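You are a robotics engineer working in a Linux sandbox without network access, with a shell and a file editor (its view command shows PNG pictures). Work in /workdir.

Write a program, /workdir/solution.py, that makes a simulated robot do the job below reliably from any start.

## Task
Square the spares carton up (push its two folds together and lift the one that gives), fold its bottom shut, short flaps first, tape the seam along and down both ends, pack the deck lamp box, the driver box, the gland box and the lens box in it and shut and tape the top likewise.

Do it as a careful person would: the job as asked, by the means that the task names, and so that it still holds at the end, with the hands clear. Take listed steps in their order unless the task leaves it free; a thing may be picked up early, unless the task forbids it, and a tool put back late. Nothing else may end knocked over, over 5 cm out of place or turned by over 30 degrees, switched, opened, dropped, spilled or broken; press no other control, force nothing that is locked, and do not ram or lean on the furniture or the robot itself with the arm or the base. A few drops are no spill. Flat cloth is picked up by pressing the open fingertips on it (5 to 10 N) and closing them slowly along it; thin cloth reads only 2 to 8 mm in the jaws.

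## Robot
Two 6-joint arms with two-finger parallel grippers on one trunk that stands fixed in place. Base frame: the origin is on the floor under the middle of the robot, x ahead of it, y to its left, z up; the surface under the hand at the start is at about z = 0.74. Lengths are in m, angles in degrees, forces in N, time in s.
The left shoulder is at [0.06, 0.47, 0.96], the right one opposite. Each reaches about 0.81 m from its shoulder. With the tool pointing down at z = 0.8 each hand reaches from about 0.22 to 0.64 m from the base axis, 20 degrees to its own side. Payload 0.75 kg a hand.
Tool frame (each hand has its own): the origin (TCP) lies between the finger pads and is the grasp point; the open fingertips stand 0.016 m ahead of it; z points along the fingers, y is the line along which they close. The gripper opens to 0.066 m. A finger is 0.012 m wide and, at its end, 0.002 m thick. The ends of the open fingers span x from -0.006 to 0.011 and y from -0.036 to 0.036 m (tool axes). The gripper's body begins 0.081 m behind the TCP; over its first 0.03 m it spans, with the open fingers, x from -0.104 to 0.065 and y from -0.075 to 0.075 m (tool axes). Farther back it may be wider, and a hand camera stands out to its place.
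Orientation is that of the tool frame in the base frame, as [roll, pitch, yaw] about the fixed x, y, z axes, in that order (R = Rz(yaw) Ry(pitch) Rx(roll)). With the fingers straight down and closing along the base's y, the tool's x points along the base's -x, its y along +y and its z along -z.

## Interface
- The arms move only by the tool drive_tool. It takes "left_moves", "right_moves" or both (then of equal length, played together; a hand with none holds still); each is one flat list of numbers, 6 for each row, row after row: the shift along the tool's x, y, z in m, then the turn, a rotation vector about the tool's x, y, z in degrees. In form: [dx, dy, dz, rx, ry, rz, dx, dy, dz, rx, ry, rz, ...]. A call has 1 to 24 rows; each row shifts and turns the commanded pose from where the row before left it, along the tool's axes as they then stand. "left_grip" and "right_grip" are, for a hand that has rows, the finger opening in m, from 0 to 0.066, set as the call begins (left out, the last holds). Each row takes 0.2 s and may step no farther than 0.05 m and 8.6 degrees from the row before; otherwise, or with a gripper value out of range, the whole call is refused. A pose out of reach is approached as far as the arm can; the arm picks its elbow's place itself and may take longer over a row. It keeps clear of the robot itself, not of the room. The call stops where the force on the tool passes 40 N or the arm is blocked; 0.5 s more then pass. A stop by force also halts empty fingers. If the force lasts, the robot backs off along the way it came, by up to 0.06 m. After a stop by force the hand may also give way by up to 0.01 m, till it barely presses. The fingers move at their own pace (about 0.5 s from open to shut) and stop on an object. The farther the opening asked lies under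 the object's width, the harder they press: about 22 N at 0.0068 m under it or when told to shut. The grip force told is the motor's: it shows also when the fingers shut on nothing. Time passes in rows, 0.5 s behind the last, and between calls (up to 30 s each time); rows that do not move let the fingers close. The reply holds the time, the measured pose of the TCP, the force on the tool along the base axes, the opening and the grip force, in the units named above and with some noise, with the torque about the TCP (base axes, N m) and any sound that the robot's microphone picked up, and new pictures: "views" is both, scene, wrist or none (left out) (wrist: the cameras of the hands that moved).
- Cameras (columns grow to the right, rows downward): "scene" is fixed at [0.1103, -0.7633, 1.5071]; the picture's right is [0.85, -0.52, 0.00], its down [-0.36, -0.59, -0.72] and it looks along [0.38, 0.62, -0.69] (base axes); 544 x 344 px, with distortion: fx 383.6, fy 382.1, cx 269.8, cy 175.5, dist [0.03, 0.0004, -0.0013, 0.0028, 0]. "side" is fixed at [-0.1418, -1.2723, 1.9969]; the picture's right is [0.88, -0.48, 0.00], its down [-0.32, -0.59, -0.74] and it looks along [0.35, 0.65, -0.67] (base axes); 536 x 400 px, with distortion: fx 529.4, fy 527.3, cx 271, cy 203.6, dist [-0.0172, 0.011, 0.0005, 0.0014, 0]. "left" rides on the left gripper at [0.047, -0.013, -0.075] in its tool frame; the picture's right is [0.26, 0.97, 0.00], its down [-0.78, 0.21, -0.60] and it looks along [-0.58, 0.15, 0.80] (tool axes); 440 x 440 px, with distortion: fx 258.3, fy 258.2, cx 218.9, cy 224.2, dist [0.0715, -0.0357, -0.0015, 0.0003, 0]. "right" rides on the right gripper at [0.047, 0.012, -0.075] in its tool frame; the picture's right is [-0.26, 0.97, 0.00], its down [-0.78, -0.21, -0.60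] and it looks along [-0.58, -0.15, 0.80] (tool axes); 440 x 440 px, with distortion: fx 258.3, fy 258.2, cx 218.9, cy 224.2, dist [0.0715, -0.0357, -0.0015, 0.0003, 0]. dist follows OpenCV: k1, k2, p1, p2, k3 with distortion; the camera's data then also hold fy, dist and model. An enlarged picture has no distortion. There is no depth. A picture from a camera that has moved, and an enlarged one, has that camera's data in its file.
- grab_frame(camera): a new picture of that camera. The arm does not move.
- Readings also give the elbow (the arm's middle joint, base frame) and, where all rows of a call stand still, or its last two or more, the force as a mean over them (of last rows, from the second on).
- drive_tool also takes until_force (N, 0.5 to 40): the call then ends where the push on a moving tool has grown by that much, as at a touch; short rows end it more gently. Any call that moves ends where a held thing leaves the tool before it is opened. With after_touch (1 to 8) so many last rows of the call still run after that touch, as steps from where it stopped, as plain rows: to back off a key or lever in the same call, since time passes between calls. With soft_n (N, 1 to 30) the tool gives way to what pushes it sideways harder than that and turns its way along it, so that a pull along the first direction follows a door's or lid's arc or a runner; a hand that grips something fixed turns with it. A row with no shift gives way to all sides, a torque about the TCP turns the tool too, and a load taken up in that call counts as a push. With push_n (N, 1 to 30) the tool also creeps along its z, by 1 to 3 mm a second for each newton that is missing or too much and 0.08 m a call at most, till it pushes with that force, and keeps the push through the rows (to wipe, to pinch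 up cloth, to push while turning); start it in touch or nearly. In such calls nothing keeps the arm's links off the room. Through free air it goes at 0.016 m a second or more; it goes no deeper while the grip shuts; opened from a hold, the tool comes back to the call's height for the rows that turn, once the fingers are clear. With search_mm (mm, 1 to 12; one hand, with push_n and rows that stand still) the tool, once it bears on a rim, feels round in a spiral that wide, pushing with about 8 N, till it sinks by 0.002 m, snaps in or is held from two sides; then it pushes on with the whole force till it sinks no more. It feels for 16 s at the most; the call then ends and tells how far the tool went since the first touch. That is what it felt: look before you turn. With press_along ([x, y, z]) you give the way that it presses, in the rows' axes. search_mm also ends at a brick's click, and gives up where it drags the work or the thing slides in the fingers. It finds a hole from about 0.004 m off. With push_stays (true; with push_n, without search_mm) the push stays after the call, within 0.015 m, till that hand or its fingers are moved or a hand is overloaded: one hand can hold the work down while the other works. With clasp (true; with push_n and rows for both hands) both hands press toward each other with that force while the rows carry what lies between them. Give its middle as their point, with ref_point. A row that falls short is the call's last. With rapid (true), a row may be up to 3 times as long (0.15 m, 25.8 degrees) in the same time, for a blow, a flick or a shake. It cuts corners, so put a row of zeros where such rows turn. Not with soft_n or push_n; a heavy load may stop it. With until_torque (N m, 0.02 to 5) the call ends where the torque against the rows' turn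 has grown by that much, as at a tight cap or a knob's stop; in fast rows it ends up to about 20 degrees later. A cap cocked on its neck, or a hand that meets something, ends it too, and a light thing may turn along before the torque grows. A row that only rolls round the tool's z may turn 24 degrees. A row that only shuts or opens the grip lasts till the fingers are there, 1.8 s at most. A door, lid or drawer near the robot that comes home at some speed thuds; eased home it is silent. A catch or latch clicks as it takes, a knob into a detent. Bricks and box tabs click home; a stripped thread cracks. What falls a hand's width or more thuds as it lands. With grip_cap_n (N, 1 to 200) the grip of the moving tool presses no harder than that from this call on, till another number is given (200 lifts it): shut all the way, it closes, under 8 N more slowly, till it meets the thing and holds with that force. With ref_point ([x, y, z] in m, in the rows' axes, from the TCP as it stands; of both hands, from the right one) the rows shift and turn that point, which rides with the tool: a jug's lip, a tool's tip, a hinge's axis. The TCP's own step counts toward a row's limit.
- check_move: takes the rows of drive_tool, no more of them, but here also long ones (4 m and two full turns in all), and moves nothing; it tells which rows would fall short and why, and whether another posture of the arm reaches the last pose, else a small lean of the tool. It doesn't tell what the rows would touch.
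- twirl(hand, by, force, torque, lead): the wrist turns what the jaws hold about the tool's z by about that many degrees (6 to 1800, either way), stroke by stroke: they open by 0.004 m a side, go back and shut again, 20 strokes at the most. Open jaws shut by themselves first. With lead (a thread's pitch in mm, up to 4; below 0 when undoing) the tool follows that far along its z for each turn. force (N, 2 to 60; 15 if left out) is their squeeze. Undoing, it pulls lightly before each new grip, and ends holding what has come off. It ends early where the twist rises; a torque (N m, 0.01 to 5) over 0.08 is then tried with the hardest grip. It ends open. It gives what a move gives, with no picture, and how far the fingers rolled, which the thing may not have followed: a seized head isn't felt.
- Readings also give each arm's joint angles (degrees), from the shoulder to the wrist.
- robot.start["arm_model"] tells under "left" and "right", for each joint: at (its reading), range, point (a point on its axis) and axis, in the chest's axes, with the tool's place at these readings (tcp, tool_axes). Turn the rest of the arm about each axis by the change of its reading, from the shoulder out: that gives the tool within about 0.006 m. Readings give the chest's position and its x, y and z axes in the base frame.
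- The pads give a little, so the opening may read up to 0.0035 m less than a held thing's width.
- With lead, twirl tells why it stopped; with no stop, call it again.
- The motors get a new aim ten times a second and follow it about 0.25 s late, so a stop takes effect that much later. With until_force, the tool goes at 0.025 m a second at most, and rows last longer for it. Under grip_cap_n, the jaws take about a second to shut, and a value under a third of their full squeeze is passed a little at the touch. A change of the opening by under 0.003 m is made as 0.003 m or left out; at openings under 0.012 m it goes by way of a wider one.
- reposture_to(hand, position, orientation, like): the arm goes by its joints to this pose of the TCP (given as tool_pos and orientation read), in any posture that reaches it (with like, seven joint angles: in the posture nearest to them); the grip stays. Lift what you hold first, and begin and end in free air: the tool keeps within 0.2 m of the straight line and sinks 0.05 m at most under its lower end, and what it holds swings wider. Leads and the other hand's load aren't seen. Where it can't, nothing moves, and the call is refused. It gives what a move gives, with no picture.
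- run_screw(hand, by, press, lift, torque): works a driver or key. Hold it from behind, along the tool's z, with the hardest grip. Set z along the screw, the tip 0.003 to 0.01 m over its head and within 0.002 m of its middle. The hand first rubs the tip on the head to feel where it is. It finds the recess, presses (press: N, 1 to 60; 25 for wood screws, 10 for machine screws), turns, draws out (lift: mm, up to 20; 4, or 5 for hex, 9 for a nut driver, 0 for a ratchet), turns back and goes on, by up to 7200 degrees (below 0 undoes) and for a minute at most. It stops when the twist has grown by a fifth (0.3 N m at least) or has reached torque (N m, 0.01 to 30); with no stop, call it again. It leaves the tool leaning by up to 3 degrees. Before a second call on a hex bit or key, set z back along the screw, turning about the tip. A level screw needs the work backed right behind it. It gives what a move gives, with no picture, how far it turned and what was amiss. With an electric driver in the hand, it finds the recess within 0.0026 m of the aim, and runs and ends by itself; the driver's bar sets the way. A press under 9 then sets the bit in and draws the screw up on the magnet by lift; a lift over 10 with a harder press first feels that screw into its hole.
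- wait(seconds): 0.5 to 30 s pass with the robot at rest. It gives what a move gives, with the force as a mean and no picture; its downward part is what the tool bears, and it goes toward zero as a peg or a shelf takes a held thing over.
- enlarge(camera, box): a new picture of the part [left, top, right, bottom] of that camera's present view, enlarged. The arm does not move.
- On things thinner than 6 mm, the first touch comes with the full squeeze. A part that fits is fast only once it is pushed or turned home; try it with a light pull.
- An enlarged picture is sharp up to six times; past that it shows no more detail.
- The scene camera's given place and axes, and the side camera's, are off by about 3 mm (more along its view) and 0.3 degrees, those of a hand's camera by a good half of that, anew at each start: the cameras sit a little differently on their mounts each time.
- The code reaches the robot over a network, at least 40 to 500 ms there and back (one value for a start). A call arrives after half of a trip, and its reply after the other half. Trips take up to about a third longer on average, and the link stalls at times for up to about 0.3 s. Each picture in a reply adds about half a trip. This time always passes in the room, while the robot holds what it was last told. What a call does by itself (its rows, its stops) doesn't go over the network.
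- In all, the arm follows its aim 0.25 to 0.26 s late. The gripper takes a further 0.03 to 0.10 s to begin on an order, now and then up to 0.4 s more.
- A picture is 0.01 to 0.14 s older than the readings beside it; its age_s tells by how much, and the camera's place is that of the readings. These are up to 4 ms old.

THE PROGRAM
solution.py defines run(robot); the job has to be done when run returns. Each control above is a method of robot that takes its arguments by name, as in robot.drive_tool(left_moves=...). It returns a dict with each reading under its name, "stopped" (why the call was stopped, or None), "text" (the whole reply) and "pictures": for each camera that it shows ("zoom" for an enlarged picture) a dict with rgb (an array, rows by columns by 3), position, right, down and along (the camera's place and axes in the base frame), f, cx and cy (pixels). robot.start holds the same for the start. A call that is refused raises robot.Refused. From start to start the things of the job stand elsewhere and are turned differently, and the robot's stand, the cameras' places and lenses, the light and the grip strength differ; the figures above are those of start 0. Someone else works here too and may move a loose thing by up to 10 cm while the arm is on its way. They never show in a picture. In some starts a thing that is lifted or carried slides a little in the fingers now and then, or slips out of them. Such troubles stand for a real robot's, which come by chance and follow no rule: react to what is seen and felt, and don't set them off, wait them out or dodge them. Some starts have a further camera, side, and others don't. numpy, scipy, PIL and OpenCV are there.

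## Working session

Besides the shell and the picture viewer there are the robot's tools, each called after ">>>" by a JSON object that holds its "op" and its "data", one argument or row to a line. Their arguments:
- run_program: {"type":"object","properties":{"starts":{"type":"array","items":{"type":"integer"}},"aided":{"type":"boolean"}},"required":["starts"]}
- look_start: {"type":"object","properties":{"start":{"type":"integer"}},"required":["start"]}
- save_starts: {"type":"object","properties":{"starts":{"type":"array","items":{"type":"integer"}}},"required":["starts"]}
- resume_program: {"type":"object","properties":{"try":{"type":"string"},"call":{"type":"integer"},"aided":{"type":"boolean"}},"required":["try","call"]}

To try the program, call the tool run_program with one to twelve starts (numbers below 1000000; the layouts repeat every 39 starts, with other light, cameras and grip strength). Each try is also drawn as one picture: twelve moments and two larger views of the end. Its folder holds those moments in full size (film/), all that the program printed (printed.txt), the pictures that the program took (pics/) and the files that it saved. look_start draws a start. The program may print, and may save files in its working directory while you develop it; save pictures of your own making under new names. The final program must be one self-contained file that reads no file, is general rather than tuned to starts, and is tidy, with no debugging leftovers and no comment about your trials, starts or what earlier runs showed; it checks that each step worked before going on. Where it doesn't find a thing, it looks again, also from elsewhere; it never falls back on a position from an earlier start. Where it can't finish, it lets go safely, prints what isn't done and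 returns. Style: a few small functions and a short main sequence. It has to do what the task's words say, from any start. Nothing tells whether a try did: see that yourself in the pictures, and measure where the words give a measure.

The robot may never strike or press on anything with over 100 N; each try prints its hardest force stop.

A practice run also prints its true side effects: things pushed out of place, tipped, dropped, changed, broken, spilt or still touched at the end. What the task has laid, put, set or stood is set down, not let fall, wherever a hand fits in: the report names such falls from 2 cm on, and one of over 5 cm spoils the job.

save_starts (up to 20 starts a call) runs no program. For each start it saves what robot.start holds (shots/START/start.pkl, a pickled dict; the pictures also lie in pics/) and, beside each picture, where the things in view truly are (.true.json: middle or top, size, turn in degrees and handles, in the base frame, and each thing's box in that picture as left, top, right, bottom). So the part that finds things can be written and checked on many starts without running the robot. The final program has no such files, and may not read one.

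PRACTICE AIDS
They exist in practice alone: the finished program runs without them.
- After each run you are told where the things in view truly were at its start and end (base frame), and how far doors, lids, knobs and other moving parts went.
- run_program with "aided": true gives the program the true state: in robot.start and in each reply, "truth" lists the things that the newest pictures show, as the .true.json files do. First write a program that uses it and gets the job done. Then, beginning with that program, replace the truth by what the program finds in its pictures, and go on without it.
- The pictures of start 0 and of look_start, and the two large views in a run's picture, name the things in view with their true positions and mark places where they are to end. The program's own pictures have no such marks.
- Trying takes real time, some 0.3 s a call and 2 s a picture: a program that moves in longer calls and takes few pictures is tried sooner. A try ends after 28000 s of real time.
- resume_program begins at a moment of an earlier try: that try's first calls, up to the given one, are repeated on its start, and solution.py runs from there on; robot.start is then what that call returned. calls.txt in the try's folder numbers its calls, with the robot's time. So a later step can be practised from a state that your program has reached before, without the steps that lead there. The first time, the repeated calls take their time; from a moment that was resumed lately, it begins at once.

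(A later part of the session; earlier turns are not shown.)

```bash
cd /workdir; ls; ls dev; cat /tmp/inj3.py; cat dev/l.sh; cat dev/mkf.sh
```

```text
__pycache__
dev
pics
runs
shots
solution.py
start0
aid.py
aid_072.py
base.py
body.py
chk.py
core.py
core_074.py
core_076.py
core_078.py
core_082.py
core_093.py
core_094.py
core_096.py
dbg.py
final_093.py
final_096.py
find.py
find_074.py
find_076.py
find_078.py
find_082.py
find_093.py
find_094.py
find_096.py
fit.py
grid.py
head.py
job.py
job_074.py
job_076.py
job_078.py
job_082.py
job_087.py
job_090.py
job_093.py
job_094.py
job_096.py
kin.py
l.sh
lab.py
lay.py
lg.sh
looks.py
main.py
mk.sh
mkf.sh
old_steps.py
sh.sh
sight.py
sight_082.py
steps.py
steps_070.py
steps_072.py
steps_074.py
steps_076.py
steps_078.py
steps_082.py
steps_087.py
steps_090.py
steps_093.py
steps_094.py
steps_096.py
survey.py
survey_082.py
things.py
things_078.py
things_082.py
things_093.py
things_094.py
things_096.py
vis.py
ROUND={}; VERB=[0]
def geo(b,c,what):
    cc,G=gun_truth(b,b.at('right')[1]@GUN_GRASP[1].T); c=true_carton(b,c.stance); M=np.array([c.along,c.across,Z]); g=M@G
    rol=M@(cc+G@ROLLER-c.at(0,0,c.rim+0.002)); roll=cc+G@vec(0.034,0.0095,0)
    log('   g#%d'%b.n,what,mm(rol),'l%.0f y%.0f t%.0f low%.0f'%(np.degrees(np.arctan2(-g[0,0],-g[2,0])),np.degrees(np.arcsin(g[0,2])),np.degrees(np.arcsin(g[2,2])),1e3*(roll[2]-0.053*np.sqrt(1-g[2,2]**2)-0.027*abs(g[2,2])-TABLE)),'e',mm(M@(b.at('right')[0]-b.goal('right')[0])),'F',mm(M@b.force('right')/1e3),'w%.1f'%(b.width('right')*1e3),b.heard.replace('heard:',''),state(dict(truth=b.T.values())).split(' y')[0])
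_go3=Roller.go
def _g3(s,*a,**k):
    try: return _go3(s,*a,**k)
    finally: safe(lambda:geo(s.rig,s.carton,'%.0f/%.0f'%(a[-1][0]*1e3,a[-1][1]*1e3)))
Roller.go=_g3
_first=tape_first_end
def tape_first_end(roller):
    st=roller.carton.stance; k=ROUND[st]=ROUND.get(st,-1)+1; log('  round',st,k)
    if k==0 or st!=UPRIGHT: return _first(roller)
    leg,extra,lean,aside=((LEG,0.003,-62,6),(0.036,0.003,-62,6),(LEG,0.01,-62,6),(0.03,0.008,-70,0))[min(k-1,3)]
    roller.go((-WALL-0.02,-leg,lean,aside),step=0.02)
    stuck=any(roller.nudge(push) for push in (0.019,*[0.003]*9))
    along,onto=roller.row[0]+extra,np.clip(roller.place()[0]+WALL,0,0.012)-0.102
    rips=[roller.go(r) for r in ((along,-leg,lean,aside),(along+0.001,-0.025,-70,aside),(along+0.0015,-0.012,-70,aside),(along+0.002,0,-70,aside))]
    rips.append(roller.go((-0.112,0.022,-65,0),(-0.11,0.022,0,0),(onto,0.02,0,0)))
    if not (stuck or any(rips)): raise Failed("the tape didn't take")
def s_back(b): keep(b,bring(b,cur(b),PL(b).taping,3))
def run(robot): stages(robot,*ALL[:7],s_back,*ALL[7:11],*ALL[12:])
#!/bin/bash
# l.sh run start [from-pattern]
f=/workdir/runs/$1_start$2/log.txt; sed -n "/${3:-==}/,\$p" $f | grep -v "heard: rip" | awk '/box#/{ if ($0 ~ /NONE/ || $0 !~ /q0\.[89]|q1\./ || $0 ~ /err \[-?[0-9][0-9][0-9]?,-?[0-9][0-9]/) print; next} {print}' | sed 's/File "solution.py", line [0-9]*, in //g; s/(the readings are.*one//; s/the commanded pose is now the measured one//' | cut -c1-230
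#!/bin/bash
cd /workdir; cat dev/head.py dev/core.py dev/sight.py dev/survey.py dev/things.py dev/find.py dev/steps.py dev/job.py dev/main.py | grep -v "# DEV" > solution.py; python3 -m py_compile solution.py; wc -l solution.py
```

```bash
cd /workdir; dev/l.sh 098 1088 | cut -c1-260 | tail -150
```

```text
  gun#556 hover [531,-630] 10 q0.73 err [13,-2] -0
 >#561 t1006 lay_tape
   ! #562 heard: thud
#562 jump R[530,-619,1101] e[0,0,0] F[-6,0,-3] w4 stopped (right hand): the held thing left the tool;  | bbf 90 btf 90 fbf 90 ftf 90 lbf 90 ltf 90 lw 88 c[0.407,-0.097,0.792] y-60 t90
  CLEAR a move was cut short (stopped (right hand): the held thing left the tool; )
  gun#567  NONE q0.17 [0.332, -0.479, 0.767]
  gun#569  NONE q0.47 [0.332, -0.479, 0.767]
  gun#571  NONE q0.26 [0.332, -0.479, 0.767]
  gun#573  NONE q0.19 [0.332, -0.479, 0.767]
  gun#575  NONE q0.28 [0.332, -0.479, 0.767]
  gun#577  NONE q0.20 [0.332, -0.479, 0.767]
  gun#579  NONE q0.50 [0.332, -0.479, 0.767]
  gun#581  NONE q0.27 [0.332, -0.479, 0.767]
  gun#583  NONE q0.20 [0.332, -0.479, 0.767]
  gun#585  NONE q0.29 [0.332, -0.479, 0.767]
 >#585 t1076 fetch_gun
  handle#593 [285,-555] [283,-564,757] [0.28 0.88 0.39] zz0.91 q0.84 err [6,-12,-6] [332,-479,767] y65 t176 h[276,-556,761]
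  fetched#604 [523,-626,769] y11 t0 h[434,-661,769]
  gun#606  [531,-626] 11 q0.89 err [8,0] -0
 >#606 t1128 take_gun
  gun#608 hover [536,-628] 10 q0.74 err [13,-2] -1
 >#612 t1144 return_gun
  nudges  | across
  gun#620  [516,-629] 10 q0.88 err [8,0] 0
  carton#624 3 [349,-138] 120.0 [88 88 90 90] q0.88 err [7,0] -0.4 | bbf 90 btf 90 fbf 90 ftf 90 lbf 90 ltf 90 rbf 90 rtf 90 rw 88
  taped#627 False [1.   0.12 0.  ]
  gun#629  [516,-631] 10 q0.89 err [8,-2] -0
 >#629 t1172 take_gun
  gun#631 hover [521,-632] 10 q0.73 err [13,-3] -0
 >#636 t1189 lay_tape
  held#643 [-44,-18,-5] el100 q0.65 true [-42,-12,-9] el99 [-2,0,-2] w21.9
   g#648 -170/35 [-173,3,36] l-39 y1 t-1 low134 e [0,-1,-1] F [-1,1,-1] w21.9  | bbf 90 btf 90 fbf 90 ftf 90 lbf 90 ltf 90 rbf 90 rtf 90 rw 88 c[0.407,-0.097,0.792]
  off#649 3 seam -7/0.06 tape 4/0.82 true [-174,4,36] -1
  round 3 1
   g#650 -146/-46 [-151,5,-48] l-60 y2 t6 low4 e [1,-1,-2] F [1,-2,0] w21.9  | bbf 90 btf 90 fbf 90 ftf 90 lbf 90 ltf 90 rbf 90 rtf 90 rw 88 c[0.407,-0.097,0.792]
   g#651 -127/-46 [-132,6,-45] l-61 y2 t6 low6 e [0,0,-1] F [-2,2,-10] w21.9  | bbf 90 btf 90 fbf 90 ftf 90 lbf 90 ltf 90 rbf 90 rtf 90 rw 88 c[0.407,-0.097,0.792]
   g#652 -124/-46 [-129,8,-45] l-61 y3 t6 low6 e [0,0,-1] F [-1,2,-10] w21.9  | bbf 90 btf 90 fbf 90 ftf 90 lbf 90 ltf 90 rbf 90 rtf 90 rw 88 c[0.407,-0.097,0.792]
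   g#653 -121/-46 [-127,8,-45] l-61 y3 t6 low6 e [-1,0,-1] F [-3,3,-10] w21.9  | bbf 90 btf 90 fbf 90 ftf 90 lbf 90 ltf 90 rbf 90 rtf 90 rw 88 c[0.407,-0.097,0.792]
   g#654 -118/-46 [-127,10,-46] l-60 y3 t6 low6 e [-3,-1,1] F [-5,3,-10] w21.9  | bbf 90 btf 90 fbf 90 ftf 90 lbf 90 ltf 90 rbf 90 rtf 90 rw 88 c[0.407,-0.097,0.792]
   g#655 -115/-46 [-127,8,-46] l-59 y2 t5 low7 e [-6,-1,2] F [-5,1,-9] w21.9  | bbf 90 btf 90 fbf 90 ftf 90 lbf 90 ltf 90 rbf 90 rtf 90 rw 88 c[0.407,-0.097,0.792]
   g#656 -112/-46 [-127,9,-45] l-60 y3 t5 low8 e [-9,-2,2] F [-7,1,-10] w21.9  rip | bbf 90 btf 90 fbf 90 ftf 90 lbf 90 ltf 90 rbf 90 rtf 90 rw 88 c[0.407,-0.097,0.792]
   g#657 -109/-46 [-127,8,-47] l-59 y3 t5 low7 e [-12,-3,2] F [-9,2,-10] w21.9  | bbf 90 btf 90 fbf 90 ftf 90 lbf 90 ltf 90 rbf 90 rtf 90 rw 88 c[0.407,-0.097,0.792]
   g#658 -108/-25 [-127,15,-45] l-62 y6 t5 low3 e [-10,-2,1] F [-6,1,-10] w22.7  | bbf 90 btf 90 fbf 90 ftf 90 lbf 90 ltf 90 rbf 90 rtf 90 rw 88 c[0.407,-0.096,0.792]
   g#659 -107/-12 [-127,17,-37] l-61 y6 t5 low14 e [-9,-2,0] F [-7,1,-8] w23.2  | bbf 90 btf 90 fbf 90 ftf 90 lbf 90 ltf 90 rbf 90 rtf 90 rw 88 c[0.407,-0.096,0.792]
   g#660 -107/0 [-127,18,-31] l-59 y7 t4 low24 e [-8,-1,0] F [-7,1,-11] w23.7  | bbf 90 btf 90 fbf 90 ftf 90 lbf 90 ltf 90 rbf 90 rtf 90 rw 88 c[0.407,-0.096,0.792]
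   g#662 -98/20 [-102,18,19] l1 y0 t-5 low177 e [1,0,-1] F [-1,-4,-1] w21.9  | bbf 90 btf 90 fbf 90 ftf 90 lbf 90 ltf 90 rbf 90 rtf 90 rw 88 c[0.407,-0.096,0.792]
   g#663 -98/20 [-102,18,19] l1 y0 t-5 low177 e [1,0,-1] F [0,-4,-2] w21.9  | bbf 90 btf 90 fbf 90 ftf 90 lbf 90 ltf 90 rbf 90 rtf 90 rw 88 c[0.407,-0.096,0.792]
  off#664 16 seam -5/0.10 tape 16/0.72 true [-102,18,19] -5
   g#665 -98/20 [-99,1,18] l1 y-1 t-0 low178 e [2,0,-2] F [0,1,-10] w21.9  | bbf 90 btf 90 fbf 90 ftf 90 lbf 90 ltf 90 rbf 90 rtf 90 rw 88 c[0.407,-0.096,0.792]
  off#666 1 seam -13/0.05 tape 2/0.79 true [-100,2,18] -0
   g#667 -98/7 [-98,4,11] l0 y-0 t-1 low171 e [2,0,4] F [0,0,4] w21.9  snap, rip | bbf 90 btf 90 fbf 90 ftf 90 lbf 90 ltf 90 rbf 90 rtf 90 rw 88 c[0.407,-0.096,0.792]
   g#668 -98/-1 [-96,2,11] l-0 y0 t-0 low170 e [1,0,12] F [-1,0,8] w21.9  | bbf 90 btf 90 fbf 90 ftf 90 lbf 90 ltf 90 rbf 90 rtf 90 rw 88 c[0.407,-0.096,0.792]
   g#669 -50/-1 [-50,4,11] l-1 y1 t0 low170 e [-1,2,11] F [-2,-4,4] w21.9  rip | bbf 90 btf 90 fbf 90 ftf 90 lbf 90 ltf 90 rbf 90 rtf 90 rw 88 c[0.407,-0.096,0.792]
   g#673 30/-1 [29,2,12] l-1 y1 t1 low169 e [-1,1,10] F [-4,-3,6] w21.9  rip, rip | bbf 90 btf 90 fbf 90 ftf 90 lbf 90 ltf 90 rbf 90 rtf 90 rw 88 c[0.407,-0.096,0.792]
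   g#674 30/-3 [31,2,12] l-1 y1 t1 low169 e [0,1,12] F [-2,0,7] w21.9  | bbf 90 btf 90 fbf 90 ftf 90 lbf 90 ltf 90 rbf 90 rtf 90 rw 88 c[0.407,-0.096,0.792]
   g#675 98/-3 [98,5,11] l-2 y1 t1 low168 e [-1,2,12] F [-4,-3,5] w21.9  rip, rip | bbf 90 btf 90 fbf 90 ftf 90 lbf 90 ltf 90 rbf 90 rtf 90 rw 88 c[0.407,-0.096,0.792]
   g#678 106/-13 [126,15,-42] l67 y-2 t15 low100 e [7,-4,3] F [9,5,-7] w24.2  rip | bbf 90 btf 90 fbf 90 ftf 90 lbf 90 ltf 90 rbf 90 rtf 90 rw 88 c[0.407,-0.096,0.792]
   g#679 100/-13 [124,13,-46] l65 y-2 t15 low98 e [9,-4,3] F [11,4,-8] w24.8  rip | bbf 90 btf 90 fbf 90 ftf 90 lbf 90 ltf 90 rbf 90 rtf 90 rw 88 c[0.407,-0.096,0.792]
   g#680 94/-13 [124,12,-54] l63 y-2 t14 low93 e [10,-5,2] F [11,4,-8] w25.6  snap, rip | bbf 90 btf 90 fbf 90 ftf 90 lbf 90 ltf 90 rbf 90 rtf 90 rw 88 c[0.407,-0.096,0.792]
   g#682 190/30 [167,16,29] l10 y-1 t-2 low196 e [1,1,0] F [5,3,-6] w24.2  snap | bbf 90 btf 90 fbf 90 ftf 90 lbf 90 ltf 90 rbf 90 rtf 90 rw 88 c[0.407,-0.096,0.792]
  ends heard: snap
  nudges -127/-46, -124/-46, -121/-46, -118/-46, -115/-46, -112/-46r, -98/7r, -98/-1, 30/-3, 100/-13r w24.8, 94/-13r w25.6 | across 3 5 6 8 10 8 9 8 15 17 18 1 4 2 4 2 5 15 13 12 16
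  gun#695  [526,-628] 10 q0.89 err [8,0] -0
  carton#699 3 [349,-138] 120.0 [88 88 90 90] q0.88 err [7,0] -0.4 | bbf 90 btf 90 fbf 90 ftf 90 lbf 90 ltf 90 rbf 90 rtf 90 rw 88
  taped#702 False [1. 1. 0.]
  gun#704  [527,-630] 9 q0.89 err [9,-2] -1
 >#704 t1312 take_gun
  gun#706 hover [531,-630] 9 q0.73 err [13,-2] -1
 >#711 t1329 lay_tape
   ! #716 heard: thud
#716 jump R[517,-411,1044] e[0,0,0] F[0,0,-3] w6 stopped (right hand): the held thing left the tool;  | bbf 90 btf 90 fbf 90 ftf 90 lbf 90 ltf 90 lw 88 c[0.405,-0.092,0.792] y-59 t90
  CLEAR a move was cut short (stopped (right hand): the held thing left the tool; )
  gun#721  NONE q0.30 [0.35, -0.371, 0.767]
  gun#723  NONE q0.39 [0.35, -0.371, 0.767]
  gun#725  NONE q0.25 [0.35, -0.371, 0.767]
  gun#727  NONE q0.23 [0.35, -0.371, 0.767]
  gun#729  NONE q0.30 [0.35, -0.371, 0.767]
  gun#731  NONE q0.31 [0.35, -0.371, 0.767]
  gun#733  NONE q0.42 [0.35, -0.371, 0.767]
  gun#735  NONE q0.25 [0.35, -0.371, 0.767]
  gun#737  NONE q0.20 [0.35, -0.371, 0.767]
  gun#739  NONE q0.29 [0.35, -0.371, 0.767]
 >#739 t1403 fetch_gun
  handle#747 [260,-450] [288,-424,747] [0.72 0.69 0.07] zz0.99 q0.93 err [12,-3,-13] [350,-371,767] y44 t175 h[272,-424,760]
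   ! #749 right hand out of reach, approached as far as the arm can: row 6 (row 6: the arm would meet the robot's body; short by 0.011 m and 0.0 degrees)
  fetched#749 [350,-371,767] y44 t175 h[272,-424,760]
  CLEAR a move was cut short (out of reach)
   ! #751 right hand out of reach, approached as far as the arm can: row 1 (row 1: the arm would meet the robot's body; short by 0.004 m and 1.0 degrees)
  gun#754  NONE q0.31 [0.35, -0.371, 0.767]
  gun#756  NONE q0.41 [0.35, -0.371, 0.767]
  gun#758  NONE q0.24 [0.35, -0.371, 0.767]
  gun#760  NONE q0.24 [0.35, -0.371, 0.767]
  gun#762  NONE q0.27 [0.35, -0.371, 0.767]
 >#762 t1456 fetch_gun
  handle#770 [260,-450] [287,-423,749] [0.72 0.69 0.06] zz0.99 q0.93 err [12,-2,-12] [350,-371,767] y44 t175 h[272,-424,760]
  fetched#781 [515,-628,769] y11 t0 h[427,-664,769]
  gun#783  [523,-628] 11 q0.88 err [8,0] -0
 >#783 t1506 take_gun
  gun#785 hover [529,-630] 11 q0.74 err [14,-2] -0
#789 R[495,-655,856] e[0,0,0] F[2,0,1] w4 stopped in row 7 (right hand): the held thing left the tool;  | bbf 90 btf 90 fbf 90 ftf 90 lbf 90 ltf 90 lw 88 c[0.404,-0.092,0.792] y-59 t90
  CLEAR a move was cut short (stopped in row 7 (right hand): the held thing left the tool; )
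  gun#795  [515,-651] 9 q0.90 err [9,0] -0
 >#795 t1531 take_gun
  gun#797 hover [519,-653] 8 q0.74 err [13,-2] -1
 >#801 t1547 return_gun
  nudges  | across
  gun#809  [516,-629] 10 q0.89 err [9,-1] -0
  carton#813 3 [347,-134] 120.5 [88 88 90 90] q0.90 err [7,0] -0.2 | bbf 90 btf 90 fbf 90 ftf 90 lbf 90 ltf 90 rbf 90 rtf 90 rw 88
  taped#816 False [1. 1. 0.]
  gun#818  [516,-630] 10 q0.89 err [9,-2] -0
 >#818 t1576 take_gun
  gun#820 hover [520,-631] 10 q0.74 err [13,-3] -0
 >#824 t1592 lay_tape
  held#831 [-44,-18,-4] el101 q0.64 true [-43,-13,-9] el100 [-1,1,-2] w21.9
   g#836 -170/35 [-172,3,38] l-39 y0 t-1 low135 e [0,0,-1] F [-1,0,-1] w21.9  | bbf 90 btf 90 fbf 90 ftf 90 lbf 90 ltf 90 rbf 90 rtf 90 rw 88 c[0.404,-0.092,0.792]
  off#837 3 seam -6/0.05 tape 4/0.82 true [-172,4,38] -1
  round 3 2
   g#838 -146/-36 [-149,11,-38] l-60 y4 t5 low15 e [0,-1,0] F [0,-2,0] w21.9  | bbf 90 btf 90 fbf 90 ftf 90 lbf 90 ltf 90 rbf 90 rtf 90 rw 88 c[0.404,-0.092,0.792]
   g#839 -127/-36 [-131,13,-39] l-60 y4 t5 low15 e [-1,0,0] F [-2,3,-9] w21.9  | bbf 90 btf 90 fbf 90 ftf 90 lbf 90 ltf 90 rbf 90 rtf 90 rw 88 c[0.404,-0.092,0.792]
   g#840 -124/-36 [-128,14,-39] l-60 y4 t5 low15 e [0,1,0] F [-2,2,-10] w21.9  | bbf 90 btf 90 fbf 90 ftf 90 lbf 90 ltf 90 rbf 90 rtf 90 rw 88 c[0.404,-0.092,0.792]
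   g#841 -121/-36 [-126,15,-38] l-60 y4 t5 low15 e [-2,1,0] F [-3,3,-9] w21.9  | bbf 90 btf 90 fbf 90 ftf 90 lbf 90 ltf 90 rbf 90 rtf 90 rw 88 c[0.404,-0.092,0.792]
   g#842 -118/-36 [-126,15,-38] l-60 y4 t5 low16 e [-5,0,1] F [-4,3,-9] w21.9  | bbf 90 btf 90 fbf 90 ftf 90 lbf 90 ltf 90 rbf 90 rtf 90 rw 88 c[0.404,-0.092,0.792]
   g#843 -115/-36 [-127,15,-40] l-59 y4 t4 low16 e [-7,0,1] F [-6,3,-9] w21.9  | bbf 90 btf 90 fbf 90 ftf 90 lbf 90 ltf 90 rbf 90 rtf 90 rw 88 c[0.404,-0.092,0.792]
   g#844 -112/-36 [-126,16,-39] l-59 y5 t4 low17 e [-9,-1,2] F [-7,2,-10] w21.9  | bbf 90 btf 90 fbf 90 ftf 90 lbf 90 ltf 90 rbf 90 rtf 90 rw 88 c[0.404,-0.092,0.792]
   g#845 -109/-36 [-127,16,-42] l-58 y5 t4 low15 e [-12,-3,3] F [-9,3,-9] w22.1  rip | bbf 90 btf 90 fbf 90 ftf 90 lbf 90 ltf 90 rbf 90 rtf 90 rw 88 c[0.404,-0.092,0.792]
   g#846 -106/-36 [-127,18,-50] l-54 y6 t3 low15 e [-10,-2,4] F [-8,2,-8] w22.7  | bbf 90 btf 90 fbf 90 ftf 90 lbf 90 ltf 90 rbf 90 rtf 90 rw 88 c[0.404,-0.092,0.792]
   g#847 -105/-25 [-127,18,-53] l-59 y7 t4 low2 e [-11,-4,2] F [-5,-1,0] w23.5  | bbf 90 btf 90 fbf 90 ftf 90 lbf 90 ltf 90 rbf 90 rtf 90 rw 88 c[0.404,-0.092,0.792]
   g#848 -104/-12 [-127,18,-46] l-57 y7 t4 low12 e [-10,-3,0] F [-7,2,-11] w23.8  | bbf 90 btf 90 fbf 90 ftf 90 lbf 90 ltf 90 rbf 90 rtf 90 rw 88 c[0.404,-0.092,0.792]
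   g#849 -104/0 [-127,22,-39] l-56 y8 t4 low22 e [-9,-2,0] F [-7,1,-11] w24.3  | bbf 90 btf 90 fbf 90 ftf 90 lbf 90 ltf 90 rbf 90 rtf 90 rw 88 c[0.404,-0.092,0.792]
   g#851 -98/20 [-101,24,19] l1 y0 t-7 low175 e [0,0,-1] F [0,-5,-2] w21.9  | bbf 90 btf 90 fbf 90 ftf 90 lbf 90 ltf 90 rbf 90 rtf 90 rw 88 c[0.404,-0.092,0.792]
   g#852 -98/20 [-101,24,19] l1 y0 t-7 low175 e [0,1,0] F [-1,-4,-2] w21.9  | bbf 90 btf 90 fbf 90 ftf 90 lbf 90 ltf 90 rbf 90 rtf 90 rw 88 c[0.404,-0.092,0.792]
  off#853 20 seam 1/0.08 tape 20/0.66 true [-101,24,19] -7
   g#854 -98/20 [-102,4,15] l1 y0 t-1 low176 e [1,0,-2] F [1,0,-9] w21.9  | bbf 90 btf 90 fbf 90 ftf 90 lbf 90 ltf 90 rbf 90 rtf 90 rw 88 c[0.404,-0.092,0.792]
  off#855 1 seam -14/0.04 tape 2/0.80 true [-102,2,15] -0
   g#856 -98/7 [-100,4,12] l0 y-0 t-1 low172 e [0,-1,6] F [-2,1,5] w21.9  snap, rip | bbf 90 btf 90 fbf 90 ftf 90 lbf 90 ltf 90 rbf 90 rtf 90 rw 88 c[0.404,-0.092,0.792]
   g#857 -98/0 [-96,1,11] l-0 y0 t-0 low170 e [1,0,11] F [0,1,9] w21.9  | bbf 90 btf 90 fbf 90 ftf 90 lbf 90 ltf 90 rbf 90 rtf 90 rw 88 c[0.404,-0.092,0.792]
   g#858 -50/0 [-51,2,11] l-0 y1 t0 low170 e [-2,1,11] F [-3,-2,5] w21.9  rip, rip | bbf 90 btf 90 fbf 90 ftf 90 lbf 90 ltf 90 rbf 90 rtf 90 rw 88 c[0.404,-0.092,0.792]
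   g#862 30/0 [31,1,12] l-1 y1 t1 low169 e [0,1,10] F [-4,-2,5] w21.9  rip, rip | bbf 90 btf 90 fbf 90 ftf 90 lbf 90 ltf 90 rbf 90 rtf 90 rw 88 c[0.404,-0.092,0.792]
   g#863 30/-2 [31,2,12] l-1 y1 t1 low169 e [0,1,12] F [-1,0,8] w21.9  | bbf 90 btf 90 fbf 90 ftf 90 lbf 90 ltf 90 rbf 90 rtf 90 rw 88 c[0.404,-0.092,0.792]
   g#864 98/-2 [98,3,11] l-1 y1 t1 low168 e [0,1,11] F [-4,-2,6] w21.9  rip, rip | bbf 90 btf 90 fbf 90 ftf 90 lbf 90 ltf 90 rbf 90 rtf 90 rw 88 c[0.404,-0.092,0.792]
   g#867 106/-13 [126,14,-43] l67 y-2 t15 low99 e [6,-4,2] F [10,2,-8] w24.3  rip rip | bbf 90 btf 90 fbf 90 ftf 90 lbf 90 ltf 90 rbf 90 rtf 90 rw 88 c[0.404,-0.092,0.792]
   g#868 100/-13 [126,12,-50] l64 y-3 t15 low95 e [8,-4,3] F [9,2,-6] w25.0  | bbf 90 btf 90 fbf 90 ftf 90 lbf 90 ltf 90 rbf 90 rtf 90 rw 88 c[0.404,-0.092,0.792]
   g#869 94/-13 [124,10,-56] l61 y-3 t15 low92 e [8,-4,3] F [10,3,-8] w26.1  snap, rip | bbf 90 btf 90 fbf 90 ftf 90 lbf 90 ltf 90 rbf 90 rtf 90 rw 88 c[0.404,-0.092,0.792]
   g#871 190/30 [165,16,26] l11 y-0 t-2 low194 e [1,1,-2] F [5,4,-7] w24.2  snap | bbf 90 btf 90 fbf 90 ftf 90 lbf 90 ltf 90 rbf 90 rtf 90 rw 88 c[0.404,-0.092,0.792]
  ends heard: snap
  nudges -127/-36, -124/-36, -121/-36, -118/-36, -115/-36, -112/-36, -109/-36r, -98/7r, -98/0, 30/-2, 100/-13 w25.0, 94/-13r w26.1 | across 3 11 13 14 15 16 18 22 24 4 1 2 1 2 3 14 12 10 16
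  gun#884  [534,-626] 10 q0.90 err [9,0] -0
  carton#888 3 [347,-133] 120.5 [88 88 90 90] q0.87 err [7,1] -0.2 | bbf 90 btf 90 fbf 90 ftf 90 lbf 90 ltf 90 rbf 90 rtf 90 rw 88
  taped#891 False [1.  1.  0.5]
s tape <run_path>.Failed: the seam couldn't be taped 
```

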